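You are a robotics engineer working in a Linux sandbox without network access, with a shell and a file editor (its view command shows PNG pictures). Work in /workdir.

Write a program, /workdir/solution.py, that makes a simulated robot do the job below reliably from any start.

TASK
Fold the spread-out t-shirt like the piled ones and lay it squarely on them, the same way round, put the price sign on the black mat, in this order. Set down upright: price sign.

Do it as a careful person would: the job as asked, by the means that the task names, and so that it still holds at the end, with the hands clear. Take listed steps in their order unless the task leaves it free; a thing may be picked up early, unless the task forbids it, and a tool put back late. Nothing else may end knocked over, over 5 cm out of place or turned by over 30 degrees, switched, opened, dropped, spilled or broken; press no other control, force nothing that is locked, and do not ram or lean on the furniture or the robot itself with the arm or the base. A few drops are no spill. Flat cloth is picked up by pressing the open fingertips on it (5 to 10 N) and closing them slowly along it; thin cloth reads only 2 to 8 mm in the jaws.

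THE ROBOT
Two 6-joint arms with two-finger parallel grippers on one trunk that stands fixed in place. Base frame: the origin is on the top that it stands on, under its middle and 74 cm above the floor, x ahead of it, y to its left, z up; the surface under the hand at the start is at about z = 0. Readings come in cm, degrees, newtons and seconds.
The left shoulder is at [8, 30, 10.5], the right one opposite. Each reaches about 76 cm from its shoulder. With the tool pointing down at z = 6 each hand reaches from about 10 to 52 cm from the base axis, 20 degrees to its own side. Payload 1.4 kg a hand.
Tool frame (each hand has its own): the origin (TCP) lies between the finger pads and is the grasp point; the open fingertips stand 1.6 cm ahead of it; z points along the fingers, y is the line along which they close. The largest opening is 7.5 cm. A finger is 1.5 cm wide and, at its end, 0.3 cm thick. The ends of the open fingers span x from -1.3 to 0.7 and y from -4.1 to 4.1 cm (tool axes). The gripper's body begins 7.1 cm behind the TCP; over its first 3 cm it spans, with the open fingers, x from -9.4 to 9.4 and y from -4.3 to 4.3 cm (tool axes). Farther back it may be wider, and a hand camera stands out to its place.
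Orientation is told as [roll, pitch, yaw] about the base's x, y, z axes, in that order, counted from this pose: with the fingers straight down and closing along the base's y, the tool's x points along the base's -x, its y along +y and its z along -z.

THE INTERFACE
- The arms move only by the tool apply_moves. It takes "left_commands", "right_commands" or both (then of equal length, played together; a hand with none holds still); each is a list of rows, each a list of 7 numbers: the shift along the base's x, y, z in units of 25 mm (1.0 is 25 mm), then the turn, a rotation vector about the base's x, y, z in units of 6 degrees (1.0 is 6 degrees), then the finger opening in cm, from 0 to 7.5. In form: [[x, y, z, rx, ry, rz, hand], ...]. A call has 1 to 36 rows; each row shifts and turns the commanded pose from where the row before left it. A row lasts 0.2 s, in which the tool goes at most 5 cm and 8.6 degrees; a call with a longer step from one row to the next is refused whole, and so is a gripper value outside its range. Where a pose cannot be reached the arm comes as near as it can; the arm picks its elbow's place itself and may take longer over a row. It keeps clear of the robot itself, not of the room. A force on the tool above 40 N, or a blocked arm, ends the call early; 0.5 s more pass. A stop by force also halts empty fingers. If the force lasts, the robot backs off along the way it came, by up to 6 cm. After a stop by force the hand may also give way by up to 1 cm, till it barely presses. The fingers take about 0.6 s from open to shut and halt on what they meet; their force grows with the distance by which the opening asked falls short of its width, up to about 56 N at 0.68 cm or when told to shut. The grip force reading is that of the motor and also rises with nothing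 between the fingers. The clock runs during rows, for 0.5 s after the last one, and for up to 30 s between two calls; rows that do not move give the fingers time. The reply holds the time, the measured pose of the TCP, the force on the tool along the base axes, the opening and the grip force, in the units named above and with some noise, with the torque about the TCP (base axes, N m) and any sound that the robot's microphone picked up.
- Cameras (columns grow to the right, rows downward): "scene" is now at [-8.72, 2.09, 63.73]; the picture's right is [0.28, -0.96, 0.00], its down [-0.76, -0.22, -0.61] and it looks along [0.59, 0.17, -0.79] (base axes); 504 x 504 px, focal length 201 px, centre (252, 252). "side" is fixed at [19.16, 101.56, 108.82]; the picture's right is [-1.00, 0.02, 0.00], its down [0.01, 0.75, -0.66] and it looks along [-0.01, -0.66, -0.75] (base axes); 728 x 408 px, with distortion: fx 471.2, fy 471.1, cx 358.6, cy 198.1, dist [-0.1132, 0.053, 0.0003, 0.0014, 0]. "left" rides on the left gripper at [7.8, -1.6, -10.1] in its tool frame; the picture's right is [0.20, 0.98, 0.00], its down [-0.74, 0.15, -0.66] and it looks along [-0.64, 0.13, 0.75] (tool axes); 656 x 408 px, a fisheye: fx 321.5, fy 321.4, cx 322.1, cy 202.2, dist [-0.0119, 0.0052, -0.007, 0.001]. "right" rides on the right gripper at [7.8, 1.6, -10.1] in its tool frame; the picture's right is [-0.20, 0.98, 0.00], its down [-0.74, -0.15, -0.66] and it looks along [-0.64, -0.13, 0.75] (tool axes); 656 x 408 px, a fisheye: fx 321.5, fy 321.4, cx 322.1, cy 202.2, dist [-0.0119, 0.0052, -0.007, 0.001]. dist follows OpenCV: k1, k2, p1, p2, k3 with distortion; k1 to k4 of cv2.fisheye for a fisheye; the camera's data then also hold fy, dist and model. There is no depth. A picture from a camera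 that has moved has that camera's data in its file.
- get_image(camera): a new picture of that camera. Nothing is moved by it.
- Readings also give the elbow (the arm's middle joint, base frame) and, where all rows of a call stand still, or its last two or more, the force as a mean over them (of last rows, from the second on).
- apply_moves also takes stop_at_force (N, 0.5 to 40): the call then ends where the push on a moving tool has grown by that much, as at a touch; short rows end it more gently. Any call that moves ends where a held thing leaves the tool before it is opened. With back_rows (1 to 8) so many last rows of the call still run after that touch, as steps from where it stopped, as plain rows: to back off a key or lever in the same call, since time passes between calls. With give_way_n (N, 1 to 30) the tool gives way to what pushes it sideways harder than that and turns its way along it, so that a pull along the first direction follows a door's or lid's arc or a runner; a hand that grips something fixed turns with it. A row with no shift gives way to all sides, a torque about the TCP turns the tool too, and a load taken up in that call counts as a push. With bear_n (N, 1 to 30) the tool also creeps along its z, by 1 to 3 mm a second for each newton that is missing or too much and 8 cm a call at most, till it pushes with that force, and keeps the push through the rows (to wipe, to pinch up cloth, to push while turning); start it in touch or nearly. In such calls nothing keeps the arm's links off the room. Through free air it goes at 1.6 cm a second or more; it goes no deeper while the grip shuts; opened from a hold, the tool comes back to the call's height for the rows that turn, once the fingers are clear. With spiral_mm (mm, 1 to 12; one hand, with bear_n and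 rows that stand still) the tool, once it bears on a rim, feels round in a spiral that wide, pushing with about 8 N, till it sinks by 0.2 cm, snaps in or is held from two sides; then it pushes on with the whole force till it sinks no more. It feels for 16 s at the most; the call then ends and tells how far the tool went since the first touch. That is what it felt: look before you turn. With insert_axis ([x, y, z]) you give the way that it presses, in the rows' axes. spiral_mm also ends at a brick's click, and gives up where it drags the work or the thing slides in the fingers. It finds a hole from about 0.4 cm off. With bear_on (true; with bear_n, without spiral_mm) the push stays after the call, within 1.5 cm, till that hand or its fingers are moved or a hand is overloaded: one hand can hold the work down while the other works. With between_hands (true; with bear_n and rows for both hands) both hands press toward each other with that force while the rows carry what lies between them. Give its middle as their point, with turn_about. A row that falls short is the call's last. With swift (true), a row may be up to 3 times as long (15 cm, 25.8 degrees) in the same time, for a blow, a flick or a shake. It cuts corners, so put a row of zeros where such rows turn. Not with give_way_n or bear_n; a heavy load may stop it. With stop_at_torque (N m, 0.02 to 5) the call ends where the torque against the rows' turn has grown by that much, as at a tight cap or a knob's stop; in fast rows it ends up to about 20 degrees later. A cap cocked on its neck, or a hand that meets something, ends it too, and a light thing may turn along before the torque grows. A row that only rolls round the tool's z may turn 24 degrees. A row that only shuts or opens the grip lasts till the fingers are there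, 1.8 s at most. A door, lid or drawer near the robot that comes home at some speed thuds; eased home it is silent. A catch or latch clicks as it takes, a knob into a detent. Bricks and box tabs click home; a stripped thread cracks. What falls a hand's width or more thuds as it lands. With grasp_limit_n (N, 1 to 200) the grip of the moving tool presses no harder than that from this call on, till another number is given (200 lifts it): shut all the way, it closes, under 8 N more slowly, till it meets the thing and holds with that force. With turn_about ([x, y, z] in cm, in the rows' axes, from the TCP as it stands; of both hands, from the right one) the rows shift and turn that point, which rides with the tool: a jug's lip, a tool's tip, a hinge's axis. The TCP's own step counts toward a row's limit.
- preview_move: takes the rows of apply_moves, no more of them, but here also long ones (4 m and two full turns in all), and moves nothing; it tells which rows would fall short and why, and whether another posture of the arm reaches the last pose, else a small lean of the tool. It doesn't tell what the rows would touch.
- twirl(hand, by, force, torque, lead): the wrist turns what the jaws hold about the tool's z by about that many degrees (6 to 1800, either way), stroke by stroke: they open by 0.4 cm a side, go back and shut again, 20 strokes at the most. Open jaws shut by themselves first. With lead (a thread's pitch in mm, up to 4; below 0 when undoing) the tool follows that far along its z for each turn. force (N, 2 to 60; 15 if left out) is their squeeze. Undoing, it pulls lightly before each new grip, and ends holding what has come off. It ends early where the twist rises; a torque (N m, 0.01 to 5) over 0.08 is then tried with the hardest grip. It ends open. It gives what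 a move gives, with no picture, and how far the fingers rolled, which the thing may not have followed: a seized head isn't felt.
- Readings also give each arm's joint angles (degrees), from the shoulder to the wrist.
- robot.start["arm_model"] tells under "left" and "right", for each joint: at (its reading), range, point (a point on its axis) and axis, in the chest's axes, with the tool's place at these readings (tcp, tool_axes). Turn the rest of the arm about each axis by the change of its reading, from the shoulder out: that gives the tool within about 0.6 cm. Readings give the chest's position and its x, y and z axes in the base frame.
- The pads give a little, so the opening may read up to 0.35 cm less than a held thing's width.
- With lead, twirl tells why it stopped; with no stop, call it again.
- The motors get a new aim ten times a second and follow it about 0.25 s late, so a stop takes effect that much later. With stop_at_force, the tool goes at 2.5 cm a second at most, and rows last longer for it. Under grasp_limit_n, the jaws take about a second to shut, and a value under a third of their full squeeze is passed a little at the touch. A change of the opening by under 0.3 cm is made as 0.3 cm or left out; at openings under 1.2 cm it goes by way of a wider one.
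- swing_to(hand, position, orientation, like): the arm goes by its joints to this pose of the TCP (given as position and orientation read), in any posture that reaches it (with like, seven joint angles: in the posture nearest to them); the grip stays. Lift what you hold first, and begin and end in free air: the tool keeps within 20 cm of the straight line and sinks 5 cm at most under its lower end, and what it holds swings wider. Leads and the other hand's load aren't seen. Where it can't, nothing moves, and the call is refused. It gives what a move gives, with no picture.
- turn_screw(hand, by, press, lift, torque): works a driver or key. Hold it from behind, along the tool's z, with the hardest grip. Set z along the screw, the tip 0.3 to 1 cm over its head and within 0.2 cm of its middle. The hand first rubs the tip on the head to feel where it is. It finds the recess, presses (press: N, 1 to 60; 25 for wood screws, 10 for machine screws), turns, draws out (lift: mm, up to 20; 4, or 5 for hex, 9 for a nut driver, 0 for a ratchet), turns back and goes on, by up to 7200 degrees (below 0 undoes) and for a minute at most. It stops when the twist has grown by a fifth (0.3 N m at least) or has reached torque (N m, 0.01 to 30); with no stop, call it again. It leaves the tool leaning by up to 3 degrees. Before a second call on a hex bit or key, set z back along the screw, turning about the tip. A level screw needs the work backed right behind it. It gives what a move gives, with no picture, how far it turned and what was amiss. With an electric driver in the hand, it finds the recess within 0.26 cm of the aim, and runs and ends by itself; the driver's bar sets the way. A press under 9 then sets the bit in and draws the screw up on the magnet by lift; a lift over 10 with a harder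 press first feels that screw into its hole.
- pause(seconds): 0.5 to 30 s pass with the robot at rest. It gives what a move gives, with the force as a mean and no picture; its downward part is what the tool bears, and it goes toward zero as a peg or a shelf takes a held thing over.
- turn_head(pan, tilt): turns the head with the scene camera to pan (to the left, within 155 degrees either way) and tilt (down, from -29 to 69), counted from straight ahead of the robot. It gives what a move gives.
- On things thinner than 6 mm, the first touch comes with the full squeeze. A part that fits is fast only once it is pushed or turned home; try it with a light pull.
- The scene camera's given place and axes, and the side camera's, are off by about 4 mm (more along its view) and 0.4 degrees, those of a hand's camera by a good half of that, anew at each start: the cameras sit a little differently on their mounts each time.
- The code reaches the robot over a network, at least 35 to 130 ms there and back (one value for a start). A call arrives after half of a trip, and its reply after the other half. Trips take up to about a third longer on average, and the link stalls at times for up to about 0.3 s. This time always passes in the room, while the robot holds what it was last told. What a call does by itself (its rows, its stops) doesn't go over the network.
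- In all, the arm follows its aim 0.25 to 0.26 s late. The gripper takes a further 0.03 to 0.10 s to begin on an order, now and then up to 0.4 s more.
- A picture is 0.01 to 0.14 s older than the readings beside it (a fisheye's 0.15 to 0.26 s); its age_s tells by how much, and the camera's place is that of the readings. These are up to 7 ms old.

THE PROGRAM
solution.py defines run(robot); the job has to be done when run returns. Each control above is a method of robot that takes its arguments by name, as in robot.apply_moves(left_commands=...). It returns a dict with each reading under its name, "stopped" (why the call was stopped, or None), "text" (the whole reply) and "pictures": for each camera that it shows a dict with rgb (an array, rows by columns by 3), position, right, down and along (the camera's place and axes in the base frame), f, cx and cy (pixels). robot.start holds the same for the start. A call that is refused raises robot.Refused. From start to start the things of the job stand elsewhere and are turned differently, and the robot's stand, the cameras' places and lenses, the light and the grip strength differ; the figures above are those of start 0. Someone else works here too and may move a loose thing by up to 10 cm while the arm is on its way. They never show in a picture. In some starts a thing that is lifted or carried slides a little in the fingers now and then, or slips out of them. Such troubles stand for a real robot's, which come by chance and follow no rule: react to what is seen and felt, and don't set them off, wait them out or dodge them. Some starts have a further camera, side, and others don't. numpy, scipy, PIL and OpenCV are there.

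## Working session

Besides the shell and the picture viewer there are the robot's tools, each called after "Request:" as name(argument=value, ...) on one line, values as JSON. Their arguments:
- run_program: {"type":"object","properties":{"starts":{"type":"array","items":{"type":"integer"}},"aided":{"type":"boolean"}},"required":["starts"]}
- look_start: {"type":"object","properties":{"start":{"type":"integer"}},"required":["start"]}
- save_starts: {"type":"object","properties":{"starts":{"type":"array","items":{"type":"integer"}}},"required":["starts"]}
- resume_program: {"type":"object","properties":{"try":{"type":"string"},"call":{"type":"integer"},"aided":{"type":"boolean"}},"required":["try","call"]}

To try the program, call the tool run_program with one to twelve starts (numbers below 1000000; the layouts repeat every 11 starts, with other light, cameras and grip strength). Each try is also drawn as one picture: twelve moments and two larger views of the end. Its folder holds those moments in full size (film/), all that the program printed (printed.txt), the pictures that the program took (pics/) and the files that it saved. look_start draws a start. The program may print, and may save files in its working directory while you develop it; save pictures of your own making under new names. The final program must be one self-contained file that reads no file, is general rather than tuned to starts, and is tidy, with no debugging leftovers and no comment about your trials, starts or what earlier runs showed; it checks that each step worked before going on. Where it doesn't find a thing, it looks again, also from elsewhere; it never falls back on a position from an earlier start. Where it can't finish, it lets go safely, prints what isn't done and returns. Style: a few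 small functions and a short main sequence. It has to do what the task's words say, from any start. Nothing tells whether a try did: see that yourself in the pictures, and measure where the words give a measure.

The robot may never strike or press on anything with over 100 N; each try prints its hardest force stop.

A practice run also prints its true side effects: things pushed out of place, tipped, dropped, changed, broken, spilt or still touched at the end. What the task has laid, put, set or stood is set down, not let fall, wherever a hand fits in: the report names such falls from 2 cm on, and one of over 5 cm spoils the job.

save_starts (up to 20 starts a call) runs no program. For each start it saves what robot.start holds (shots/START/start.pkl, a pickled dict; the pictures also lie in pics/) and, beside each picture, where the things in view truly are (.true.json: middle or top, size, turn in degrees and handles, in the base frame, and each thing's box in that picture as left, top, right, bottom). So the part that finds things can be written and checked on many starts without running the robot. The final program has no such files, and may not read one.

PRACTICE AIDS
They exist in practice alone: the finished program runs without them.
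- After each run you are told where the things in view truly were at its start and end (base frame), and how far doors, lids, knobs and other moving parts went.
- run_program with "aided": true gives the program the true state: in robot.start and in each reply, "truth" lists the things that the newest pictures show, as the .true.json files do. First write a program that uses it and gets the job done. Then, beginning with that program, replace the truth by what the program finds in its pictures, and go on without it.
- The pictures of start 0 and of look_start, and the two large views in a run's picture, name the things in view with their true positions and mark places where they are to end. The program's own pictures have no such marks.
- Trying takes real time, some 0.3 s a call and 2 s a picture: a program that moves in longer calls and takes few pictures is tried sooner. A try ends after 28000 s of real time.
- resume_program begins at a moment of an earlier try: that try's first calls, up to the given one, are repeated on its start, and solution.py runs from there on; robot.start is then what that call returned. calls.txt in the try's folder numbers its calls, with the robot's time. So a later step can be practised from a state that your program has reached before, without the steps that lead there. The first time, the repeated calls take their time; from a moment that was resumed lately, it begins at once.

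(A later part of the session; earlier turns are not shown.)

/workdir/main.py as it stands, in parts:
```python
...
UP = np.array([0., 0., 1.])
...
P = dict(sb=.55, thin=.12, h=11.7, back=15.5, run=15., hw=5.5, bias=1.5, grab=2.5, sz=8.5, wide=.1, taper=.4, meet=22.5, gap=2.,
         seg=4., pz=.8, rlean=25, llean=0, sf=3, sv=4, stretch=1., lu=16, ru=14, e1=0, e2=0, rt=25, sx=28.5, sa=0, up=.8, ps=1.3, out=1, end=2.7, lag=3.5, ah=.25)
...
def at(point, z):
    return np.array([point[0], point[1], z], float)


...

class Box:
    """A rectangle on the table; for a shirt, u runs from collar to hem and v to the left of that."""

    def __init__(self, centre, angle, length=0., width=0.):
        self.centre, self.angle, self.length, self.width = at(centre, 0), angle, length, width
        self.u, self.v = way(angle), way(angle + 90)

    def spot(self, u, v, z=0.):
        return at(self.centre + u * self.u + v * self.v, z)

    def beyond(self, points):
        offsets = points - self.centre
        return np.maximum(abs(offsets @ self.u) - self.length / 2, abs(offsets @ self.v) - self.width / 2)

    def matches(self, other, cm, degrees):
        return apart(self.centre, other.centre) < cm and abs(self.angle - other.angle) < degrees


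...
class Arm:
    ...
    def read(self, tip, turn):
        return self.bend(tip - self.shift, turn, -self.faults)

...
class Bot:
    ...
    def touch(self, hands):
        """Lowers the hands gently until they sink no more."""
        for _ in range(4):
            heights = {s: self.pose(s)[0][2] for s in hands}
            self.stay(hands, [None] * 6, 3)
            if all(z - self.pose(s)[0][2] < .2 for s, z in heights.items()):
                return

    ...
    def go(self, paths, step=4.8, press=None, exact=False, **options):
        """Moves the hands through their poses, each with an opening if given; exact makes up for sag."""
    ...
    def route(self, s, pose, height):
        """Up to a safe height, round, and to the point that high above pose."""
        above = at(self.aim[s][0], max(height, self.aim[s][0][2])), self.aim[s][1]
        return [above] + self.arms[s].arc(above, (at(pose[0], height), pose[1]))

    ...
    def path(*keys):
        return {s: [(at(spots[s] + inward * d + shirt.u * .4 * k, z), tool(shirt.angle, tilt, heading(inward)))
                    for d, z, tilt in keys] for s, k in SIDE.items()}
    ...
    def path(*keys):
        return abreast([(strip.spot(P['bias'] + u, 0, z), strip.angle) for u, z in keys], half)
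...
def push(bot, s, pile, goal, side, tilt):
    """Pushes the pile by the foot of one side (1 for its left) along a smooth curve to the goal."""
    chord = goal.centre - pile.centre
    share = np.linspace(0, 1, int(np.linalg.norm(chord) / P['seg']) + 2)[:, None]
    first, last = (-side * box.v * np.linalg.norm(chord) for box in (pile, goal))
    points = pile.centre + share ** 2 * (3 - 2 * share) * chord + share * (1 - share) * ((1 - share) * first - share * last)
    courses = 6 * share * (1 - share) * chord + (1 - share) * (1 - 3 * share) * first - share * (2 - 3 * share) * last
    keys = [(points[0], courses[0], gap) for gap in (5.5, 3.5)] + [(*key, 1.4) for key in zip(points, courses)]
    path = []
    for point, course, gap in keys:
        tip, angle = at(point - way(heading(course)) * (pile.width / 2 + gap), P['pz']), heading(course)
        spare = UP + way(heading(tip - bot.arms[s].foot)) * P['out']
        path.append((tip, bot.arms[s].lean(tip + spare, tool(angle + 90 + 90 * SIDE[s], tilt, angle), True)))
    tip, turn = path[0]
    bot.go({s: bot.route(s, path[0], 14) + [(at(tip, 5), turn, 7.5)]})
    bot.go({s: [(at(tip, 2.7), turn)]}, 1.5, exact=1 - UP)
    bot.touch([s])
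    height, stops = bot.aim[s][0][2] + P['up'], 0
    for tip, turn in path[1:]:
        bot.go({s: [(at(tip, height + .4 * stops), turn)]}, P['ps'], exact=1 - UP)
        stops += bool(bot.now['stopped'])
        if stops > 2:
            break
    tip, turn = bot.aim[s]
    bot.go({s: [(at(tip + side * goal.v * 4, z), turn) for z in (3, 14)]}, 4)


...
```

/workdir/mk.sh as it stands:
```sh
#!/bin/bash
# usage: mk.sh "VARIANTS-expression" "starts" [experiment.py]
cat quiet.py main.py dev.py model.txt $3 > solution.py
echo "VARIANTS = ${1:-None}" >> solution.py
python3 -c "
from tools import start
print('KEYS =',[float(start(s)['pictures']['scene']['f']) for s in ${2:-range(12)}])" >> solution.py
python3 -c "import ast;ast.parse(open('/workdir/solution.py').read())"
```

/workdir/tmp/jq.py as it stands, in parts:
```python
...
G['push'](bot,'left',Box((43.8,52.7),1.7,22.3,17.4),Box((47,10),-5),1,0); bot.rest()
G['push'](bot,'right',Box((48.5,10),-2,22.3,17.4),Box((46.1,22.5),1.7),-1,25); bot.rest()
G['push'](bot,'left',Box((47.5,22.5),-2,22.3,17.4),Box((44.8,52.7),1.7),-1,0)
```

```bash
cd /workdir && python3 tmp/jq.py "dict()" ; python3 tmp/jq.py "dict(out=.5)" | grep right; python3 tmp/jq.py "dict(out=0)" | grep right; diff tmp/main_035.py main.py | head -150
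```

```text
left [43.4 66.3  6.5] [-42.1  53.5  40.4  69.7 107.3  47. ] t 24 low 4.1 N per Nm [ 2.   8.5 16.8  8.9]
left [43.4 66.3  4.2] [-42.1  54.1  44.2  66.2 107.3  47.3] t 23 low 4.3 N per Nm [ 2.   7.5 14.8  7.9]
left [43.5 64.4  5. ] [-41.4  54.3  41.5  71.8 104.5  48.7] t 19 low 5.2 N per Nm [ 2.   8.2 16.2  8.6]
left [43.5 62.4  5. ] [-40.7  53.8  42.2  74.5 101.6  50. ] t 15 low 6.0 N per Nm [ 2.   8.  15.8  8.4]
left [43.2 58.8  5.1] [-42.1  54.1  42.3  80.6  89.8  52. ] t 3 low 8.2 N per Nm [ 2.   7.9 15.7  8.3]
left [43.3 55.   5.1] [-38.5  49.   51.7  79.2  90.   57.3] t nan low 8.7 N per Nm [ 2.1  6.2 11.9  6.4]
left [43.6 51.1  5.1] [-34.5  42.1  63.8  74.1  90.   62.4] t nan low 8.7 N per Nm [2.2 4.9 9.2 5.2]
left [43.9 47.2  5.1] [-29.9  37.3  71.8  70.9  90.   67.5] t nan low 8.7 N per Nm [2.3 4.5 8.  4.7]
left [44.5 43.3  5.1] [-25.   34.1  77.1  68.8  90.   72.5] t nan low 8.7 N per Nm [2.4 4.2 7.4 4.4]
left [45.1 39.4  5.1] [-19.7  32.   80.4  67.6  90.   77.2] t nan low 8.7 N per Nm [2.4 4.1 7.1 4.3]
left [45.7 35.6  5.1] [-14.2  31.   81.9  67.1  90.   81.5] t nan low 8.7 N per Nm [2.5 4.1 6.9 4.3]
left [46.3 31.7  5.1] [-8.6 31.  81.9 67.1 90.  85.2] t nan low 8.7 N per Nm [2.5 4.1 6.9 4.3]
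left [46.9 27.9  5.1] [-3.1 31.9 80.5 67.6 90.  88.4] t nan low 8.7 N per Nm [2.4 4.1 7.  4.3]
left [47.5 24.   5.1] [ 2.3 33.6 77.8 68.6 90.  90.8] t nan low 8.7 N per Nm [2.4 4.2 7.3 4.4]
left [47.9 20.1  5.1] [ 7.5 36.1 73.9 70.1 90.  92.5] t nan low 8.7 N per Nm [2.3 4.4 7.7 4.6]
right [48.  -4.9  6.5] [ 27.8  44.4  56.5  66.   68.5 -57.7] t 25 low 3.9 N per Nm [ 2.1  5.6 10.6  5.9]
right [48.  -4.9  4.2] [ 27.8  44.4  61.8  60.7  68.5 -57.7] t 25 low 3.9 N per Nm [2.1 5.1 9.5 5.4]
right [48.1 -2.9  5. ] [ 29.9  47.3  55.1  63.9  69.  -55.6] t 25 low 3.9 N per Nm [ 2.1  5.7 11.   6.1]
right [48.1 -0.8  5. ] [ 31.9  50.9  48.5  66.   69.5 -53.4] t 25 low 3.9 N per Nm [ 2.   6.7 13.   7. ]
right [50.1  2.5  4.9] [ 33.4  56.   40.3  65.1  67.3 -62.5] t 29 low 2.7 N per Nm [ 2.   8.5 16.9  9. ]
right [50.1  5.7  4.9] [ 36.1  56.3  41.1  59.5  67.3 -62.7] t 32 low 1.9 N per Nm [ 1.9  8.3 16.4  8.7]
right [48.7  8.6  4.8] [ 39.5  55.3  43.9  54.1  68.8 -55.7] t 34 low 1.5 N per Nm [ 1.9  7.6 14.9  8. ]
right [46.4 11.4  4.7] [ 39.7  57.3  42.2  52.4  58.9 -44. ] t 41 low 0.4 N per Nm [ 1.9  8.  15.8  8.5]
left [47.   8.3  6.6] [ 32.6  55.5  36.5  88.   90.  -59.4] t nan low 8.7 N per Nm [ 2.1  9.8 19.7 10.3]
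left [47.1 10.3  7.4] [ 30.5  51.5  42.   86.5  90.  -61.5] t nan low 8.7 N per Nm [ 2.1  8.  15.9  8.4]
left [47.1 12.4  7.4] [ 28.2  47.6  49.1  83.3  90.  -63.8] t nan low 8.7 N per Nm [ 2.1  6.6 12.8  6.9]
left [47.8 16.2  7.4] [ 23.4  44.9  53.8  81.3  90.  -64.6] t nan low 8.7 N per Nm [ 2.2  5.9 11.3  6.2]
left [48.1 20.   7.4] [ 18.7  42.   58.7  79.2  90.  -66.5] t nan low 8.7 N per Nm [ 2.2  5.4 10.1  5.6]
left [48.1 23.8  7.4] [ 13.9  39.1  63.6  77.3  90.  -69.3] t nan low 8.7 N per Nm [2.3 5.  9.2 5.2]
left [47.8 27.6  7.4] [  9.1  36.4  68.1  75.5  90.  -73.2] t nan low 8.7 N per Nm [2.3 4.7 8.5 4.9]
left [47.2 31.4  7.4] [  4.1  33.9  72.1  74.   90.  -78.2] t nan low 8.7 N per Nm [2.4 4.4 8.  4.7]
left [46.6 35.1  7.4] [ -1.   31.8  75.4  72.8  90.  -84.3] t nan low 8.7 N per Nm [2.4 4.3 7.6 4.5]
left [45.8 38.8  7.4] [ -6.3  30.2  77.8  72.   90.  -91.7] t nan low 8.7 N per Nm [2.5 4.2 7.3 4.4]
left [45.1 42.6  7.4] [ -11.8   29.4   79.1   71.5   90.  -100.1] t nan low 8.7 N per Nm [2.5 4.2 7.2 4.4]
right [48.  -4.9  6.5] [ 27.8  44.4  56.5  66.   68.5 -57.7] t 25 low 3.9 N per Nm [ 2.1  5.6 10.6  5.9]
right [48.  -4.9  4.2] [ 27.8  44.4  61.8  60.7  68.5 -57.7] t 25 low 3.9 N per Nm [2.1 5.1 9.5 5.4]
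right [48.1 -2.9  5. ] [ 29.9  47.3  55.1  63.9  69.  -55.6] t 25 low 3.9 N per Nm [ 2.1  5.7 11.   6.1]
right [48.1 -0.8  5. ] [ 31.9  50.9  48.5  66.   69.5 -53.4] t 25 low 3.9 N per Nm [ 2.   6.7 13.   7. ]
right [50.2  2.5  4.9] [ 33.4  58.5  35.5  68.6  67.2 -63. ] t 28 low 2.8 N per Nm [ 1.9 10.3 20.6 10.8]
right [50.2  5.7  4.9] [ 36.1  58.6  36.4  63.   67.2 -63.2] t 31 low 2.1 N per Nm [ 1.9  9.9 19.8 10.4]
right [48.7  8.7  4.8] [ 39.5  57.3  39.7  57.3  68.7 -56.1] t 33 low 1.7 N per Nm [ 1.9  8.7 17.3  9.1]
right [46.4 11.4  4.7] [ 40.2  60.1  36.   57.2  60.5 -44.3] t 39 low 0.8 N per Nm [ 1.9 10.  20.2 10.6]
right [48.  -4.9  6.5] [ 27.8  44.4  56.5  66.   68.5 -57.7] t 25 low 3.9 N per Nm [ 2.1  5.6 10.6  5.9]
right [48.  -4.9  4.2] [ 27.8  44.4  61.8  60.7  68.5 -57.7] t 25 low 3.9 N per Nm [2.1 5.1 9.5 5.4]
right [48.1 -2.9  5. ] [ 29.9  47.3  55.1  63.9  69.  -55.6] t 25 low 3.9 N per Nm [ 2.1  5.7 11.   6.1]
right [48.1 -0.8  5. ] [ 31.9  50.9  48.5  66.   69.5 -53.4] t 25 low 3.9 N per Nm [ 2.   6.7 13.   7. ]
right [50.2  2.5  4.9] [ 33.4  61.6  29.2  72.8  67.1 -63.4] t 28 low 3.0 N per Nm [ 1.9 14.2 28.9 15. ]
right [50.2  5.7  4.9] [ 36.1  61.6  30.4  67.1  67.1 -63.6] t 31 low 2.3 N per Nm [ 1.9 13.3 26.8 13.9]
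right [48.7  8.7  4.9] [ 39.5  59.8  34.7  61.   68.6 -56.5] t 32 low 1.9 N per Nm [ 1.9 10.6 21.4 11.2]
right [46.4 11.4  4.8] [ 40.5  61.9  32.1  60.   61.3 -44.5] t 38 low 1.1 N per Nm [ 1.9 12.1 24.4 12.7]
6a7
> from contextlib import suppress
21c22
< FLAT, STRIP, PACKET, PILE, STACK = (.3,), (1.,), (1., 2.), (2., 3.), (2., 5.5)
---
> FLAT, STRIP, PACKET, PILE, STACK = (.3,), (1.,), (1., 2.), (2., 3.), (2., 6.5)
23,24c24,25
< P = dict(sb=.55, thin=.12, h=12., back=13., run=12.5, hw=5.5, bias=1.5, grab=2.5, sz=8.5, wide=.2, taper=0, meet=23, gap=2.,
<          seg=4., pz=.8, rlean=25, llean=0, sf=3, sv=4, stretch=1., lu=16, ru=14, e1=0, e2=0, rt=25, sx=28.5, sa=0, up=.4, fb=1, end=1.9, lag=3.5)
---
> P = dict(sb=.55, thin=.12, h=11.7, back=15.5, run=15., hw=5.5, bias=1.5, grab=2.5, sz=8.5, wide=.1, taper=.4, meet=22.5, gap=2.,
>          seg=4., pz=.8, rlean=25, llean=0, sf=3, sv=4, stretch=1., lu=16, ru=14, e1=0, e2=0, rt=25, sx=28.5, sa=0, up=.8, ps=1.3, out=1, end=2.7, lag=3.5, ah=.25)
69a71,74
>     def beyond(self, points):
>         offsets = points - self.centre
>         return np.maximum(abs(offsets @ self.u) - self.length / 2, abs(offsets @ self.v) - self.width / 2)
> 
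293,296d297
< def filled_out(patch):
<     return cv2.fillConvexPoly(np.uint8(patch), cv2.convexHull(cv2.findNonZero(np.uint8(patch))), 1) > 0
< 
< 
321c322
<     found = [GRID[filled_out(patch) if heights == STACK else patch] for patch in cloths(cam, heights, region)]
---
>     found = [GRID[patch] for patch in cloths(cam, heights, region)]
331a333,344
> def find_stack(cam, pile):
>     """Where a box of the pile's size covers the most red, and how far red cloth sticks out beyond that box."""
>     red = np.nan_to_num(np.min([tints(cam, z)[:2].sum(0) for z in STACK], 0)).clip(0, 1)
>     patch, best, box = GRID[:121, :121] - GRID[60, 60], .3, None
>     for angle in pile.angle + np.arange(-30, 31, 2):
>         inside = np.clip(.7 - Box((0, 0), angle, pile.length, pile.width).beyond(patch), 0, .5)
>         cover = cv2.filter2D(red, -1, inside / inside.sum(), borderType=cv2.BORDER_CONSTANT)
>         if cover.max() > best:
>             best, box = cover.max(), Box(GRID.reshape(-1, 3)[cover.argmax()], angle, pile.length, pile.width)
>     return box and (box, max((box.beyond(GRID[patch]).max() for patch in cloths(cam, STACK)), default=0))
> 
> 
460,461c473,474
< def carry(bot, paths, step):
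<     moved = bot.go(paths, step)
---
> def carry(bot, paths, step, exact=False):
>     bot.go(paths, step, exact=exact)
463d475
<     return moved
493c505
<     spots = {'left': shirt.spot(shirt.length / 2 - 3, line), 'right': shirt.spot(3.8 - shirt.length / 2, line - side * P['taper'])}
---
>     spots = {'left': shirt.spot(shirt.length / 2 - 3, line - side * P['taper']), 'right': shirt.spot(3.8 - shirt.length / 2, line)}
508c520
< def abreast(keys, half):
---
> def abreast(keys, half, ahead=0.):
510,511c522,523
<     return {s: [(point + k * half * way(angle + 90), tool(angle - 90 * k, 25 + 7 * k)) for point, angle in keys]
<             for s, k in SIDE.items()}
---
>     return {s: [(Box(point, angle).spot(k * ahead, k * half, point[2]), tool(angle - 90 * k, 25 + 7 * k))
>                 for point, angle in keys] for s, k in SIDE.items()}
526c538,539
<     carry(bot, path((-1, 4.5), (-5, h), (-back, h)), 3)
---
>     carry(bot, path((-1, 4.5), (-5, h), (5 - back, h)), 3)
>     carry(bot, path((-back, h)), 3, exact=True)
539,540c552,555
<     keys = [(at(start + (end - start) * share, z), pile.angle) for share, z in ((.4, P['sz']), (.7, 8), (1, 6.5))]
<     carry(bot, abreast([(at(start, P['sz']), packet.angle)] + keys, half), 2)
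---
>     ahead = (bot.pose('left')[0] - bot.pose('right')[0]) @ packet.u / 2 - P['ah']
>     keys = [(at(start + (end - start) * share, z), pile.angle) for share, z in ((.4, 8.5), (.75, 7.8), (1, 6.5))]
>     carry(bot, abreast([(at(start, 8.5), packet.angle)] + keys[:-1], half, ahead), 2)
>     carry(bot, abreast(keys[-1:], half, ahead), 2, exact=1 - UP)
542,543c557,558
<     stacked = look(bot, 'the pile', find_garment, pile, STACK)
<     check(max(stacked.length - pile.length, stacked.width - pile.width) < 5, 'the shirt is not square on the pile')
---
>     stacked, overhang = look(bot, 'the pile', find_stack, pile)
>     check(overhang < 5, 'the shirt is not square on the pile')
558c573,574
<         path.append((tip, bot.arms[s].lean(tip + UP, tool(angle + 90 + 90 * SIDE[s], tilt, angle), True)))
---
>         spare = UP + way(heading(tip - bot.arms[s].foot)) * P['out']
>         path.append((tip, bot.arms[s].lean(tip + spare, tool(angle + 90 + 90 * SIDE[s], tilt, angle), True)))
563c579
<     height = bot.aim[s][0][2] + P['up']
---
>     height, stops = bot.aim[s][0][2] + P['up'], 0
565c581,583
<         if not bot.go({s: [(at(tip, height), turn)]}, 2, exact=P['fb'] * (1 - UP)) and bot.now['stopped']:
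---
>         bot.go({s: [(at(tip, height + .4 * stops), turn)]}, P['ps'], exact=1 - UP)
>         stops += bool(bot.now['stopped'])
>         if stops > 2:
651c669,670
<         if (pile.centre - goal.centre) @ goal.v < 1.5:
---
>         short = (pile.centre - goal.centre) @ goal.v
>         if short < 1.5:
653c672,673
<         goal = Box(pile.centre - pile.v * ((pile.centre - goal.centre) @ goal.v), pile.angle)
---
>         if short < 12:
>             goal = Box(pile.spot(0, -short), pile.angle)
660c680
<             push(bot, 'right', pile, Box(pile.centre + (home.centre - pile.centre) * (P['meet'] - pile.centre[1]) / (home.centre[1] - pile.centre[1]), home.angle), -1, P['rlean'])
---
>             push(bot, 'right', pile, Box(((pile.centre + home.centre)[0] / 2, P['meet']), home.angle), -1, P['rlean'])
662,663c682,683
<             push(bot, 'left', pile, home, -1, P['llean'])
<         seen = look(bot, 'the pile', find_garment, Box(pile.spot(0, 15), home.angle), STACK)
---
>             push(bot, 'left', pile, Box(home.spot(1, 0), home.angle), -1, P['llean'])
>         seen, _ = look(bot, 'the pile', find_stack, home)
693,694c713,715
<         let_go(bot, dict.fromkeys(SIDE, 0), 7.5)
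<         bot.rest()
---
>         with suppress(Trouble, robot.Refused):
>             let_go(bot, dict.fromkeys(SIDE, 0), 7.5)
>             bot.rest()/workdir/tmp/jq.py:15: RuntimeWarning: invalid value encountered in arccos
  print(side,s.P[side],q[[0,1,3,4,5,6]],'t %.0f low %.1f'%(np.degrees(np.arccos(-A0[2,2])),fake.lowest(side,q)-(P0+A0[:,2]*1.6)[2]),'N per Nm',np.linalg.norm(W,axis=0)[:4])
/workdir/tmp/jq.py:15: RuntimeWarning: invalid value encountered in arccos
  print(side,s.P[side],q[[0,1,3,4,5,6]],'t %.0f low %.1f'%(np.degrees(np.arccos(-A0[2,2])),fake.lowest(side,q)-(P0+A0[:,2]*1.6)[2]),'N per Nm',np.linalg.norm(W,axis=0)[:4])
/workdir/tmp/jq.py:15: RuntimeWarning: invalid value encountered in arccos
  print(side,s.P[side],q[[0,1,3,4,5,6]],'t %.0f low %.1f'%(np.degrees(np.arccos(-A0[2,2])),fake.lowest(side,q)-(P0+A0[:,2]*1.6)[2]),'N per Nm',np.linalg.norm(W,axis=0)[:4])
```

```bash
cd /workdir && for s in 36 41 42 47; do echo == $s; grep -n -E "push|SEEN the pile|T fold" runs/037_start$s/log.txt | cut -c1-170 | head -70; done
```

```text
== 36
6:    T folded [44.2, 52.2, 3.1] 91.0 0
7:    T folded [43.1, 52.9, 1.0] 89.0 0
36:    T folded [44.2, 52.2, 3.1] 91.0 0
37:    T folded [43.1, 52.9, 1.0] 89.0 0
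48:    T folded [44.2, 52.2, 3.1] 91.0 0
49:    T folded [43.1, 52.9, 1.0] 89.0 0
64:    T folded [44.2, 52.2, 3.1] 91.0 0
65:    T folded [43.1, 52.9, 1.0] 89.0 0
80:    T folded [44.2, 52.2, 3.1] 91.0 0
81:    T folded [43.1, 52.9, 1.0] 89.0 0
92:    T folded [44.2, 52.2, 3.1] 91.0 0
93:    T folded [43.1, 52.9, 1.0] 89.0 0
106:    T folded [44.2, 52.2, 3.1] 91.0 0
107:    T folded [43.1, 52.9, 1.0] 89.0 0
122:    T folded [44.2, 52.2, 3.1] 91.0 0
123:    T folded [43.1, 52.9, 1.0] 89.0 0
129:    T folded [44.2, 52.2, 3.1] 91.0 0
130:    T folded [43.1, 52.9, 1.0] 89.0 0
131:  SEEN the pile <[44.8 53.8] a=2.6 23.1x18.1>
132:#110 250s push<fetch_pile |l [43.7 67.9  5.4] k-2 t21 F[-1  0  1] g7.47
133:#111 251s push<fetch_pile |l [44.1 68.4  3.4] k-2 t21 F[-5 -4 -1] g7.47
134:#112 252s touch<push<fetch_pile |l [44.4 68.8  1.9] k-2 t21 F[2 2 2] g7.47
135:#113 254s touch<push<fetch_pile |l [44.4 68.8  1.5] k-2 t21 F[4 4 6] g7.47
136:#114 256s touch<push<fetch_pile |l [44.4 68.8  1.6] k-2 t21 F[4 5 6] g7.47
137:#115 257s push<fetch_pile |l [43.9 66.7  1.5] k-0 t17 F[-10  -7  -2] g7.47
138:#116 258s push<fetch_pile |l [44.7 64.2  1.4] k-0 t13 F[-4 -4 -1] g7.47
139:#117 259s push<fetch_pile |l [44.6 61.2  1.7] k-1 t5 F[-4 -3  0] g7.47
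140:#118 260s push<fetch_pile |l [44.5 60.5  1.1] k-1 t4 F[-4 -4 -3] g7.47 STOP stopped in row 3 (left hand): the force on the tool passed its limit at 40 N (the readings
141:#119 262s push<fetch_pile |l [45.3 64.7 13.2] k-14 t20 F[-1 -2 -3] g7.47
146:    T folded [45.0, 49.3, 3.1] 97.0 0
147:    T folded [43.6, 49.5, 1.0] 94.0 0
148:  SEEN the pile <[48.2 50.9] a=11.3 18.2x17.5>
149:#124 270s push<fetch_pile |l [42.5 64.4  4.7] k-5 t6 F[-2  0 -1] g7.47
150:#125 270s push<fetch_pile |l [42.9 64.7  3.5] k-5 t6 F[-6 -4 -2] g7.47
151:#126 272s touch<push<fetch_pile |l [43.1 64.9  1.5] k-5 t6 F[5 6 4] g7.47
152:#127 274s touch<push<fetch_pile |l [43.1 64.9  1.5] k-5 t6 F[3 4 4] g7.47
153:#128 275s push<fetch_pile |l [43.7 62.9  1.8] k-3 t3 F[-8 -9 -2] g7.47
154:#129 276s push<fetch_pile |l [43.3 62.1  1.3] k-1 t1 F[-6 -6 -2] g7.47 STOP stopped in row 2 (left hand): the force on the tool passed its limit at 40 N (the readings
155:#130 278s push<fetch_pile |l [42.7 65.8 13.4] k-15 t18 F[6 6 4] g7.47
160:    T folded [45.0, 49.3, 3.1] 97.0 0
161:    T folded [43.6, 49.5, 1.0] 94.0 0
162:  SEEN the pile <[46.6 50.9] a=8.2 21.4x18.0>
163:#135 285s push<fetch_pile |l [43.2 64.8  4.8] k-7 t9 F[-2 -1  0] g7.47
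164:#136 286s push<fetch_pile |l [43.5 65.1  2.9] k-7 t8 F[-9 -8 -2] g7.47
165:#137 288s touch<push<fetch_pile |l [43.8 65.5  1.6] k-7 t9 F[5 8 6] g7.47
166:#138 290s touch<push<fetch_pile |l [43.8 65.5  1.6] k-7 t9 F[4 5 5] g7.47
167:#139 291s push<fetch_pile |l [44.3 63.3  1.7] k-5 t6 F[ -8 -10  -1] g7.47
168:#140 292s push<fetch_pile |l [44.4 61.1  1.6] k-2 t2 F[4 3 1] g7.47
169:#141 293s push<fetch_pile |l [44.1 60.8  1.1] k-1 t1 F[-5 -5 -2] g7.47 STOP stopped in row 2 (left hand): the force on the tool passed its limit at 40 N (the readings
170:#142 295s push<fetch_pile |l [43.6 64.9 13.6] k-15 t19 F[5 4 4] g7.47
175:    T folded [45.0, 49.3, 3.1] 97.0 0
176:    T folded [43.6, 49.5, 1.0] 94.0 0
177:  SEEN the pile <[46.7 50.9] a=8.2 21.1x18.0>
== 41
6:    T folded [44.2, 52.2, 3.1] 91.0 0
7:    T folded [43.1, 52.9, 1.0] 89.0 0
58:    T folded [44.2, 52.2, 3.1] 91.0 0
59:    T folded [43.1, 52.9, 1.0] 89.0 0
71:    T folded [44.2, 52.2, 3.1] 91.0 0
72:    T folded [43.1, 52.9, 1.0] 89.0 0
87:    T folded [44.2, 52.2, 3.1] 91.0 0
88:    T folded [43.1, 52.9, 1.0] 89.0 0
103:    T folded [44.2, 52.2, 3.1] 91.0 0
104:    T folded [43.1, 52.9, 1.0] 89.0 0
115:    T folded [44.2, 52.2, 3.1] 91.0 0
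116:    T folded [43.1, 52.9, 1.0] 89.0 0
131:    T folded [44.2, 52.2, 3.1] 91.0 0
132:    T folded [43.1, 52.9, 1.0] 89.0 0
138:    T folded [44.2, 52.2, 3.1] 91.0 0
139:    T folded [43.1, 52.9, 1.0] 89.0 0
140:  SEEN the pile <[43.3 51.3] a=1.9 21.8x17.1>
141:#120 234s push<fetch_pile |l [42.8 65.3  5.6] k-3 t18 F[1 2 2] g7.45
142:#121 235s push<fetch_pile |l [42.8 65.4  3.8] k-2 t17 F[-1 -1  3] g7.45
143:#122 237s touch<push<fetch_pile |l [42.9 65.5  1.7] k-1 t17 F[2 2 2] g7.45
144:#123 239s touch<push<fetch_pile |l [42.7 65.4  0.3] k-1 t17 F[8 6 8] g7.45
145:#124 241s touch<push<fetch_pile |l [42.7 65.4  0.3] k-1 t17 F[5 4 5] g7.45
146:#125 242s push<fetch_pile |l [42.9 63.9  0.5] k-1 t14 F[-10  -8  -2] g7.45
147:#126 243s push<fetch_pile |l [43.2 62.2  0.5] k-1 t10 F[0 2 1] g7.45
148:#127 244s push<fetch_pile |l [42.9 59.3  0.1] k-1 t6 F[ 6 10  2] g7.45
149:#128 245s push<fetch_pile |l [42.9 52.6 -0. ] k-1 t4 F[5 8 3] g7.45
150:#129 246s push<fetch_pile |l [43.2 50.1  0. ] k-2 t4 F[6 7 3] g7.45
151:#130 247s push<fetch_pile |l [43.5 46.  -0. ] k-1 t4 F[6 6 4] g7.45
152:#131 248s push<fetch_pile |l [44.1 42.3 -0.1] k-1 t3 F[7 5 4] g7.45
153:#132 249s push<fetch_pile |l [44.2 38.5 -0.1] k-1 t3 F[5 3 2] g7.45
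154:#133 250s push<fetch_pile |l [44.8 34.8 -0.1] k-1 t3 F[4 3 1] g7.45
155:#134 251s push<fetch_pile |l [45.2 31.  -0.1] k-1 t2 F[3 2 0] g7.45
156:#135 252s push<fetch_pile |l [45.4 27.3 -0.1] k-1 t2 F[-4  1 -1] g7.45
157:#136 253s push<fetch_pile |l [46.  23.6  0.1] k-1 t2 F[-7  2 -2] g7.45
158:#137 254s push<fetch_pile |l [46.4 20.2  0. ] k-1 t2 F[-7  2  0] g7.45
159:#138 256s push<fetch_pile |l [47.2 23.7 13.2] k-6 t6 F[-2 -1 -1] g7.45
164:  SEEN the pile <[47.1 10.4] a=-0.7 21.2x16.9>
178:  SEEN the pile (<[46.8 10.8] a=1.3 21.8x17.1>, np.float64(1.125854391230602))
186:#166 326s push<return_pile |r [46.  -4.7  4.8] k1 t24 F[1 0 1] g7.51
187:#167 327s push<return_pile |r [47.1 -3.6  2.6] k-0 t25 F[-1 -1  2] g7.51
188:#168 329s touch<push<return_pile |r [47.4 -3.4  1.4] k-1 t25 F[0 0 3] g7.51
189:#169 331s touch<push<return_pile |r [47.5 -3.3  1.2] k-1 t25 F[ 3 -1  7] g7.51
190:#170 333s touch<push<return_pile |r [47.5 -3.3  1.2] k-1 t25 F[-1 -1  6] g7.51
191:#171 333s push<return_pile |r [47.4 -3.2  1.2] k-2 t24 F[-1 -6  5] g7.48
192:#172 334s push<return_pile |r [46.2  1.   1.3] k-2 t24 F[-7 -7  0] g7.51
193:#173 335s push<return_pile |r [47.4  3.6  1.4] k-3 t25 F[-8 -9  2] g7.51
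194:#174 336s push<return_pile |r [47.4  4.1  1.4] k-4 t25 F[-3 -8  1] g7.51
195:#175 338s push<return_pile |r [47.4 10.   2. ] k-10 t31 F[2 4 0] g7.51 STOP stopped in row 3 (right hand): the force on the tool passed its limit at 40 N (the reading
196:#176 339s push<return_pile |r [47.5  4.8 12.3] k-11 t32 F[4 1 0] g7.51
201:  SEEN the pile (<[47.5 20.8] a=-2.1 21.8x17.1>, np.float64(1.2521521476679602))
202:#181 353s push<return_pile |l [46.4  6.8  5.7] k3 t4 F[-7  5 -4] g7.51
203:#182 354s push<return_pile |l [47.2  6.6  3.9] k2 t3 F[-13   7  -4] g7.51
204:#183 356s touch<push<return_pile |l [47.4  6.5  2.5] k3 t4 F[ 2 -1  3] g7.51
205:#184 357s touch<push<return_pile |l [47.5  6.5  0.8] k3 t4 F[ 2 -2  3] g7.51
206:#185 359s touch<push<return_pile |l [47.4  6.6  0. ] k2 t3 F[ 7 -6  8] g7.51
207:#186 361s touch<push<return_pile |l [47.4  6.6  0. ] k2 t3 F[ 4 -3  5] g7.51
208:#187 362s push<return_pile |l [47.4  6.8  0.1] k2 t5 F[ 7 -8  6] g7.51
209:#188 363s push<return_pile |l [47.6  9.6  0.1] k2 t7 F[ 6 -9  4] g7.48
210:#189 364s push<return_pile |l [48.2 14.3  0.1] k2 t8 F[ 6 -9  6] g7.51
211:#190 366s push<return_pile |l [48.4 18.6  0. ] k2 t8 F[ 6 -8  5] g7.51
212:#191 367s push<return_pile |l [48.4 22.8  0. ] k2 t8 F[ 6 -6  5] g7.48
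213:#192 368s push<return_pile |l [47.9 26.5  0. ] k3 t8 F[ 8 -7  5] g7.48
214:#193 369s push<return_pile |l [47.3 29.9  0. ] k3 t8 F[ 7 -7  6] g7.48
215:#194 370s push<return_pile |l [46.4 33.9  0. ] k3 t8 F[ 7 -5  8] g7.48
216:#195 371s push<return_pile |l [45.4 38.   0.1] k3 t7 F[ 5 -4  5] g7.48
217:#196 372s push<return_pile |l [44.1 42.2  0. ] k3 t6 F[ 3 -2  3] g7.48
218:#197 374s push<return_pile |l [43.4 39.8 13.3] k4 t4 F[-1  1 -2] g7.51
223:    T folded [43.2, 53.5, 3.1] 89.0 0
224:    T folded [42.2, 53.4, 1.0] 89.0 0
225:  SEEN the pile (<[42.8 52.5] a=-0.1 21.8x17.1>, np.float64(0.971604191336862))
== 42
6:    T folded [44.2, 52.2, 3.1] 91.0 0
7:    T folded [43.1, 52.9, 1.0] 89.0 0
36:    T folded [44.2, 52.2, 3.1] 91.0 0
37:    T folded [43.1, 52.9, 1.0] 89.0 0
49:    T folded [44.2, 52.2, 3.1] 91.0 0
50:    T folded [43.1, 52.9, 1.0] 89.0 0
65:    T folded [44.2, 52.2, 3.1] 91.0 0
66:    T folded [43.1, 52.9, 1.0] 89.0 0
81:    T folded [44.2, 52.2, 3.1] 91.0 0
82:    T folded [43.1, 52.9, 1.0] 89.0 0
93:    T folded [44.2, 52.2, 3.1] 91.0 0
94:    T folded [43.1, 52.9, 1.0] 89.0 0
109:    T folded [44.2, 52.2, 3.1] 91.0 0
110:    T folded [43.1, 52.9, 1.0] 89.0 0
116:    T folded [44.2, 52.2, 3.1] 91.0 0
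117:    T folded [43.1, 52.9, 1.0] 89.0 0
118:  SEEN the pile <[42.  52.3] a=2.4 22.5x17.5>
119:#100 187s push<fetch_pile |l [41.3 66.   5.2] k-2 t18 F[0 0 1] g7.49
120:#101 188s push<fetch_pile |l [41.7 66.6  3.2] k-2 t18 F[-3 -3  0] g7.49
121:#102 190s touch<push<fetch_pile |l [41.9 66.8  1.3] k-2 t18 F[3 3 2] g7.49
122:#103 192s touch<push<fetch_pile |l [41.8 66.7  0.3] k-2 t18 F[7 6 7] g7.49
123:#104 194s touch<push<fetch_pile |l [41.8 66.7  0.3] k-2 t18 F[6 5 5] g7.49
124:#105 195s push<fetch_pile |l [41.6 65.4  0.7] k-1 t15 F[-8 -8 -2] g7.49
125:#106 196s push<fetch_pile |l [41.4 64.   0.1] k-0 t12 F[6 8 2] g7.49
126:#107 197s push<fetch_pile |l [41.5 59.8  0.1] k-1 t6 F[ 7 10  9] g7.49
127:#108 198s push<fetch_pile |l [41.4 53.1 -0. ] k-1 t3 F[5 8 4] g7.49
128:#109 199s push<fetch_pile |l [41.7 50.8 -0. ] k-1 t3 F[5 8 3] g7.49
129:#110 200s push<fetch_pile |l [42.2 46.5 -0.1] k-1 t3 F[6 7 4] g7.49
130:#111 201s push<fetch_pile |l [43.1 42.9 -0.1] k-1 t3 F[6 5 1] g7.49
131:#112 202s push<fetch_pile |l [43.8 38.6 -0.1] k-1 t2 F[4 3 2] g7.49
132:#113 203s push<fetch_pile |l [44.6 34.8 -0.1] k-1 t1 F[1 2 0] g7.49
133:#114 204s push<fetch_pile |l [45.2 31.3  0.1] k-1 t1 F[-7  0 -1] g7.49
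134:#115 205s push<fetch_pile |l [46.8 27.7  0.3] k-1 t1 F[-8  1  0] g7.49
135:#116 206s push<fetch_pile |l [47.4 23.7  0.3] k-1 t1 F[-8  1  0] g7.49
136:#117 207s push<fetch_pile |l [48.2 20.1  0.4] k-1 t2 F[-9  2 -1] g7.49
137:#118 209s push<fetch_pile |l [48.5 23.5 13.3] k-7 t7 F[ 2 -1 -2] g7.49
142:  SEEN the pile <[48.6  9.9] a=-0.7 22.1x17.2>
156:  SEEN the pile (<[48.5  9.5] a=1.3 22.5x17.5>, np.float64(1.3789286526174056))
164:#146 276s push<return_pile |r [47.6 -5.2  4.1] k1 t24 F[0 0 2] g7.49
165:#147 277s push<return_pile |r [48.8 -4.3  2.5] k-1 t25 F[-1 -1  1] g7.49
166:#148 278s touch<push<return_pile |r [49.1 -4.1  1.2] k-1 t25 F[0 0 3] g7.49
167:#149 280s touch<push<return_pile |r [49.  -4.1  0.2] k-1 t25 F[5 0 7] g7.49
168:#150 282s touch<push<return_pile |r [49.  -4.1  0.2] k-1 t25 F[2 0 6] g7.49
169:#151 283s push<return_pile |r [48.9 -4.   0.3] k-1 t25 F[ 0 -6  6] g7.45
170:#152 284s push<return_pile |r [47.7  0.5  0.4] k-2 t24 F[-9 -7  1] g7.49
171:#153 285s push<return_pile |r [48.7  2.   0.4] k-3 t25 F[-11 -10   3] g7.49
172:#154 286s push<return_pile |r [49.2  3.3  0.6] k-6 t25 F[ 2 -8 13] g7.49
173:#155 287s push<return_pile |r [50.5  8.8  1.3] k-13 t33 F[-1  3 -1] g7.45 STOP stopped in row 4 (right hand): the force on the tool passed its limit at 40 N (the read
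174:#156 289s push<return_pile |r [50.1  2.6 12.2] k-13 t32 F[-3 -2 -3] g7.49
181:  SEEN the pile (<[49.8 19. ] a=-3.6 22.5x17.5>, np.float64(1.0817537573564149))
182:#163 304s push<return_pile |l [48.2  4.8  4.6] k8 t9 F[-6  3 -2] g7.49
183:#164 305s push<return_pile |l [48.9  4.8  3.3] k8 t9 F[-11   7  -3] g7.49
184:#165 307s touch<push<return_pile |l [49.2  4.6  1.7] k8 t9 F[ 2 -2  1] g7.49
185:#166 309s touch<push<return_pile |l [49.2  4.6  0.5] k8 t9 F[ 8 -7  8] g7.49
186:#167 311s touch<push<return_pile |l [49.2  4.6  0.5] k8 t9 F[ 4 -5  6] g7.49
187:#168 312s push<return_pile |l [49.3  6.7  0.7] k6 t7 F[-10   7  -2] g7.49
188:#169 313s push<return_pile |l [49.2  7.8  0.3] k5 t5 F[-1 -1  1] g7.49 STOP stopped in row 2 (left hand): the force on the tool passed its limit at 40 N (the readings
189:#170 314s push<return_pile |l [49.8  3.7 13.7] k20 t22 F[ 7 -5  5] g7.49
194:  SEEN the pile (<[49.8 19. ] a=-3.6 22.5x17.5>, np.float64(1.0817537573564149))
195:#175 328s push<return_pile |l [48.6  4.7  4.8] k9 t10 F[-5  2 -2] g7.49
196:#176 329s push<return_pile |l [48.9  4.9  4. ] k9 t10 F[-1  1  2] g7.49
197:#177 330s touch<push<return_pile |l [49.   4.8  1.9] k8 t9 F[ 2 -2  3] g7.49
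198:#178 332s touch<push<return_pile |l [49.   4.9  0.5] k8 t9 F[ 7 -6  7] g7.49
199:#179 334s touch<push<return_pile |l [49.   4.9  0.5] k8 t9 F[ 4 -3  5] g7.49
200:#180 335s push<return_pile |l [49.4  6.7  0.5] k6 t7 F[-11   7  -3] g7.49
201:#181 336s push<return_pile |l [49.2  7.9  0.3] k5 t5 F[ 5 -6  4] g7.49
202:#182 337s push<return_pile |l [50.3 11.2  0.2] k4 t6 F[ 8 -9  4] g7.49
203:#183 338s push<return_pile |l [51.6 17.2  0.1] k3 t5 F[ 6 -4  2] g7.49
204:#184 339s push<return_pile |l [51.6 19.8  0. ] k2 t5 F[10 -7  3] g7.49
205:#185 340s push<return_pile |l [50.1 24.4 -0.1] k1 t4 F[ 9 -6  4] g7.49
== 47
6:    T folded [44.2, 52.2, 3.1] 91.0 0
7:    T folded [43.1, 52.9, 1.0] 89.0 0
36:    T folded [44.2, 52.2, 3.1] 91.0 0
37:    T folded [43.1, 52.9, 1.0] 89.0 0
48:    T folded [44.2, 52.2, 3.1] 91.0 0
49:    T folded [43.1, 52.9, 1.0] 89.0 0
64:    T folded [44.2, 52.2, 3.1] 91.0 0
65:    T folded [43.1, 52.9, 1.0] 89.0 0
80:    T folded [44.2, 52.2, 3.1] 91.0 0
81:    T folded [43.1, 52.9, 1.0] 89.0 0
92:    T folded [44.2, 52.2, 3.1] 91.0 0
93:    T folded [43.1, 52.9, 1.0] 89.0 0
108:    T folded [44.2, 52.2, 3.1] 91.0 0
109:    T folded [43.1, 52.9, 1.0] 89.0 0
115:    T folded [44.2, 52.2, 3.1] 91.0 0
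116:    T folded [43.1, 52.9, 1.0] 89.0 0
117:  SEEN the pile <[44.8 51.9] a=2.7 23.0x17.5>
118:#99 193s push<fetch_pile |l [43.7 65.7  4.8] k-2 t18 F[-5 -4 -3] g7.49
119:#100 194s push<fetch_pile |l [44.1 66.1  3.4] k-2 t18 F[-6 -4 -1] g7.49
120:#101 196s touch<push<fetch_pile |l [44.3 66.4  1.4] k-2 t18 F[4 3 3] g7.49
121:#102 198s touch<push<fetch_pile |l [44.3 66.4  1.4] k-2 t18 F[7 5 5] g7.49
122:#103 198s push<fetch_pile |l [44.1 65.2  1.8] k-1 t15 F[-10  -8  -3] g7.49
123:#104 200s push<fetch_pile |l [43.9 63.9  1.2] k0 t13 F[-2 -2  0] g7.49 STOP stopped in row 2 (left hand): the force on the tool passed its limit at 40 N (the readings
124:#105 202s push<fetch_pile |l [44.6 67.8 13.6] k-13 t28 F[6 4 3] g7.49
129:    T folded [44.2, 52.2, 3.1] 91.0 0
130:    T folded [43.1, 52.9, 1.0] 89.0 0
131:  SEEN the pile <[48.7 52. ] a=0.0 15.0x17.5>
132:#110 210s push<fetch_pile |l [44.4 65.5  4.8] k-2 t18 F[-7 -6 -4] g7.49
133:#111 211s push<fetch_pile |l [45.2 66.5  3.8] k-3 t20 F[-3 -2  1] g7.49
134:#112 213s touch<push<fetch_pile |l [45.2 66.6  1.6] k-3 t20 F[2 1 2] g7.49
135:#113 214s touch<push<fetch_pile |l [45.3 66.7  1.5] k-3 t20 F[4 4 5] g7.49
136:#114 216s push<fetch_pile |l [44.4 64.9  1.4] k-0 t15 F[-6 -6 -2] g7.49
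137:#115 217s push<fetch_pile |l [44.7 62.5  1.4] k-0 t11 F[-7 -5 -2] g7.49
138:#116 218s push<fetch_pile |l [44.8 60.7  1.1] k-1 t7 F[ 7 11  5] g7.49
139:#117 219s push<fetch_pile |l [45.2 53.5  0.9] k-1 t4 F[6 7 3] g7.49
140:#118 220s push<fetch_pile |l [45.1 50.5  0.8] k-1 t4 F[6 8 3] g7.49
141:#119 221s push<fetch_pile |l [44.8 46.6  0.7] k-1 t3 F[6 6 1] g7.49
142:#120 222s push<fetch_pile |l [44.7 42.9  0.7] k-1 t3 F[6 6 2] g7.49
143:#121 223s push<fetch_pile |l [44.7 39.1  0.6] k-1 t3 F[6 4 1] g7.49
144:#122 224s push<fetch_pile |l [44.8 35.2  0.5] k-0 t3 F[6 4 2] g7.49
145:#123 226s push<fetch_pile |l [44.7 31.4  0.5] k-0 t2 F[7 2 1] g7.49
146:#124 227s push<fetch_pile |l [44.6 27.5  0.5] k0 t1 F[7 3 3] g7.49
147:#125 228s push<fetch_pile |l [44.6 23.9  0.5] k0 t1 F[4 2 0] g7.49
148:#126 229s push<fetch_pile |l [44.5 19.9  0.7] k-0 t1 F[-6  2 -1] g7.49
149:#127 230s push<fetch_pile |l [45.6 23.7 13. ] k-2 t2 F[ 1  0 -2] g7.49
154:  SEEN the pile <[45.5 10. ] a=1.8 20.4x17.4>
168:  SEEN the pile (<[45.5  9.8] a=3.8 23.0x17.5>, np.float64(0.934870836699158))
176:#155 297s push<return_pile |r [43.7 -5.   3.8] k3 t22 F[6 4 1] g7.49
177:#156 298s push<return_pile |r [45.4 -3.9  3.3] k-0 t24 F[-4 -2  0] g7.49
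178:#157 300s touch<push<return_pile |r [45.9 -3.6  2. ] k-1 t25 F[0 0 2] g7.49
179:#158 302s touch<push<return_pile |r [45.9 -3.6  0.5] k-1 t25 F[ 0 -1  4] g7.49
180:#159 303s touch<push<return_pile |r [45.9 -3.6  0.5] k-1 t25 F[3 0 7] g7.49
181:#160 304s push<return_pile |r [45.8 -3.4  0.5] k-2 t24 F[ 8 -1  8] g7.49
182:#161 305s push<return_pile |r [43.6 -0.   0.6] k-2 t23 F[-5 -5  3] g7.49
183:#162 306s push<return_pile |r [43.7  3.4  0.8] k-1 t25 F[-8 -8  1] g7.49
184:#163 307s push<return_pile |r [44.1  6.2  0.8] k-1 t25 F[-7 -9  3] g7.49
185:#164 308s push<return_pile |r [44.4  9.8  0.7] k-1 t26 F[ -9 -10   0] g7.49
186:#165 310s push<return_pile |r [44.8 12.6  0.8] k-1 t34 F[1 0 2] g7.49
187:#166 312s push<return_pile |r [44.8  9.9 12.6] k-5 t39 F[ 1  0 -2] g7.49
192:  SEEN the pile (<[47.2 23. ] a=0.7 23.0x17.5>, np.float64(1.1044413287656525))
193:#171 325s push<return_pile |l [47.1  8.5  5.5] k0 t0 F[ 1 -2 -1] g7.49
194:#172 326s push<return_pile |l [47.3  8.7  3.3] k0 t1 F[ 3 -1  2] g7.49
195:#173 328s touch<push<return_pile |l [47.5  8.5  1.5] k1 t1 F[ 2 -3  2] g7.49
196:#174 329s touch<push<return_pile |l [47.5  8.5  0.6] k1 t1 F[ 7 -6  8] g7.49
197:#175 331s touch<push<return_pile |l [47.5  8.5  0.6] k1 t1 F[ 5 -4  5] g7.49
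198:#176 332s push<return_pile |l [47.5  8.7  0.7] k1 t3 F[ 6 -8  5] g7.49
199:#177 334s push<return_pile |l [47.9 12.5  0.7] k2 t5 F[ 7 -8  5] g7.49
200:#178 335s push<return_pile |l [47.8 16.2  0.7] k2 t5 F[ 6 -7  4] g7.49
201:#179 336s push<return_pile |l [47.6 20.2  0.6] k3 t6 F[ 6 -7  3] g7.49
202:#180 337s push<return_pile |l [47.6 24.   0.6] k2 t5 F[ 6 -7  5] g7.49
```

```bash
cd /workdir && python3 - <<'E'
s=open('main.py').read()
s=s.replace("""            push(bot, 'right', pile, Box(((pile.centre + home.centre)[0] / 2, P['meet']), home.angle), -1, P['rlean'])
""","""            push(bot, 'right', pile, Box(((2 * pile.centre + home.centre)[0] / 3, P['meet']), home.angle), -1, P['rlean'])
""")
s=s.replace("meet=22.5","meet=22.").replace("out=1,","out=.8,")
open('main.py','w').write(s)
E
sed -i 's/Box((46.1,22.5),1.7)/Box((46.9,22),1.7)/' tmp/jq.py; python3 tmp/jq.py "dict()" 2>/dev/null | grep right; for s in 36 5; do python3 chk.py $s "dict()"; done
./mk.sh "[dict(close=1)]" "[36,47,41,42,19,3,2,5,6,58,25,14]"
```

```text
right [48.  -4.9  6.5] [ 27.8  44.4  56.5  66.   68.5 -57.7] t 25 low 3.9 N per Nm [ 2.1  5.6 10.6  5.9]
right [48.  -4.9  4.2] [ 27.8  44.4  61.8  60.7  68.5 -57.7] t 25 low 3.9 N per Nm [2.1 5.1 9.5 5.4]
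right [48.1 -2.9  5. ] [ 29.9  47.3  55.1  63.9  69.  -55.6] t 25 low 3.9 N per Nm [ 2.1  5.7 11.   6.1]
right [48.1 -0.8  5. ] [ 31.9  50.9  48.5  66.   69.5 -53.4] t 25 low 3.9 N per Nm [ 2.   6.7 13.   7. ]
right [49.6  2.2  4.9] [ 33.6  55.7  40.6  65.7  67.9 -59.4] t 28 low 2.9 N per Nm [ 2.   8.4 16.7  8.9]
right [49.7  5.3  4.9] [ 36.1  57.3  38.6  62.3  68.  -59. ] t 31 low 2.3 N per Nm [ 1.9  9.  18.1  9.5]
right [48.7  8.2  4.8] [ 39.2  56.4  41.4  56.4  69.4 -53.2] t 33 low 1.8 N per Nm [ 1.9  8.2 16.3  8.6]
right [47.2 10.8  4.7] [ 38.5  57.7  41.8  52.2  57.6 -44.8] t 42 low 0.2 N per Nm [ 1.9  8.1 16.1  8.6]
 8 rows err 0.0 right 7 | arms 3.6 upper motor 7 | self 6.1 cam mastfoot right 7 | low 5.9 << #56 98s slide<bring |l [45.5  9.1  2. ] k-0 t0 F[ 0  0 -1] g
#141 275s rest |l [15.  57.6 16. ] k-0 t3 F[ 0  0 -1] g7.50 |r [ 19.6 -55.6  16. ] k0 t3 F[-1 -1 -1] time 275
 8 rows err 0.0 right 7 | arms 3.6 upper motor 7 | self 6.1 cam mastfoot right 7 | low 5.9 << #56 98s slide<bring |l [45.5  9.1  2. ] k-0 t0 F[ 0 -1  0] g
 8 rows err 0.0 left 7 | arms 5.0 motor upper 7 | self 2.9 cam mastfoot left 7 | low 10.7 << #133 249s take_sign<move_sign |l [  1.5 -12.5   2. ] k0 t0 F
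 22 rows err 0.0 left 21 | arms 2.8 motor upper 4 | self 4.1 cam mast left 0 | low 12.7 << #135 256s carry_sign<move_sign |l [22.3 11.1  6. ] k-0 t0 F[
#141 275s rest |l [14.9 57.6 16. ] k0 t3 F[ 0 -1  0] g7.50 |r [ 19.6 -55.6  16. ] k0 t3 F[0 1 0] g7. time 275
```

```bash
cd /workdir && python3 - <<'E'
s=open('main.py').read()
old=s[s.index("    tip, turn = path[0]\n    bot.go({s: bot.route(s, path[0], 14)"):s.index("    tip, turn = bot.aim[s]\n    bot.go({s: [(at(tip + side * goal.v * 4")]
new='''    tip, turn = path[0]
    bot.go({s: bot.route(s, path[0], 14) + [(at(tip, 5), turn, 7.5)]})
    bot.go({s: [(at(tip, 2.7), turn)]}, 1.5, exact=1 - UP)
    bot.touch([s])
    height, stops = bot.aim[s][0][2] + P['up'] - droop(turn), 0
    for tip, turn in path[1:]:
        bot.go({s: [(at(tip, height + droop(turn) + .4 * stops), turn)]}, P['ps'], exact=1 - UP)
        stops += bool(bot.now['stopped'])
        if stops > 2:
            break
'''
s=s.replace(old,new)
s=s.replace('''class Box:
''','''def droop(turn):
    """How far the lower of the wide-open fingertips hangs below their middle."""
    return 3.75 * abs(turn.apply([0, 1, 0])[2])


class Box:
''')
open('main.py','w').write(s)
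E
python3 chk.py 36 "dict()"; ./mk.sh "[dict(close=1)]" "[36,47,41,42,19,3,2,5,6,58,25,14]"
```

```text
 8 rows err 0.0 right 7 | arms 3.6 upper motor 7 | self 6.1 cam mastfoot right 7 | low 5.9 << #56 98s slide<bring |l [45.5  9.1  2. ] k-0 t0 F[ 0  0 -1] g
#141 275s rest |l [15.  57.6 16. ] k-0 t3 F[ 0  0 -1] g7.50 |r [ 19.6 -55.6  16. ] k0 t3 F[-1 -1 -1] time 275
```

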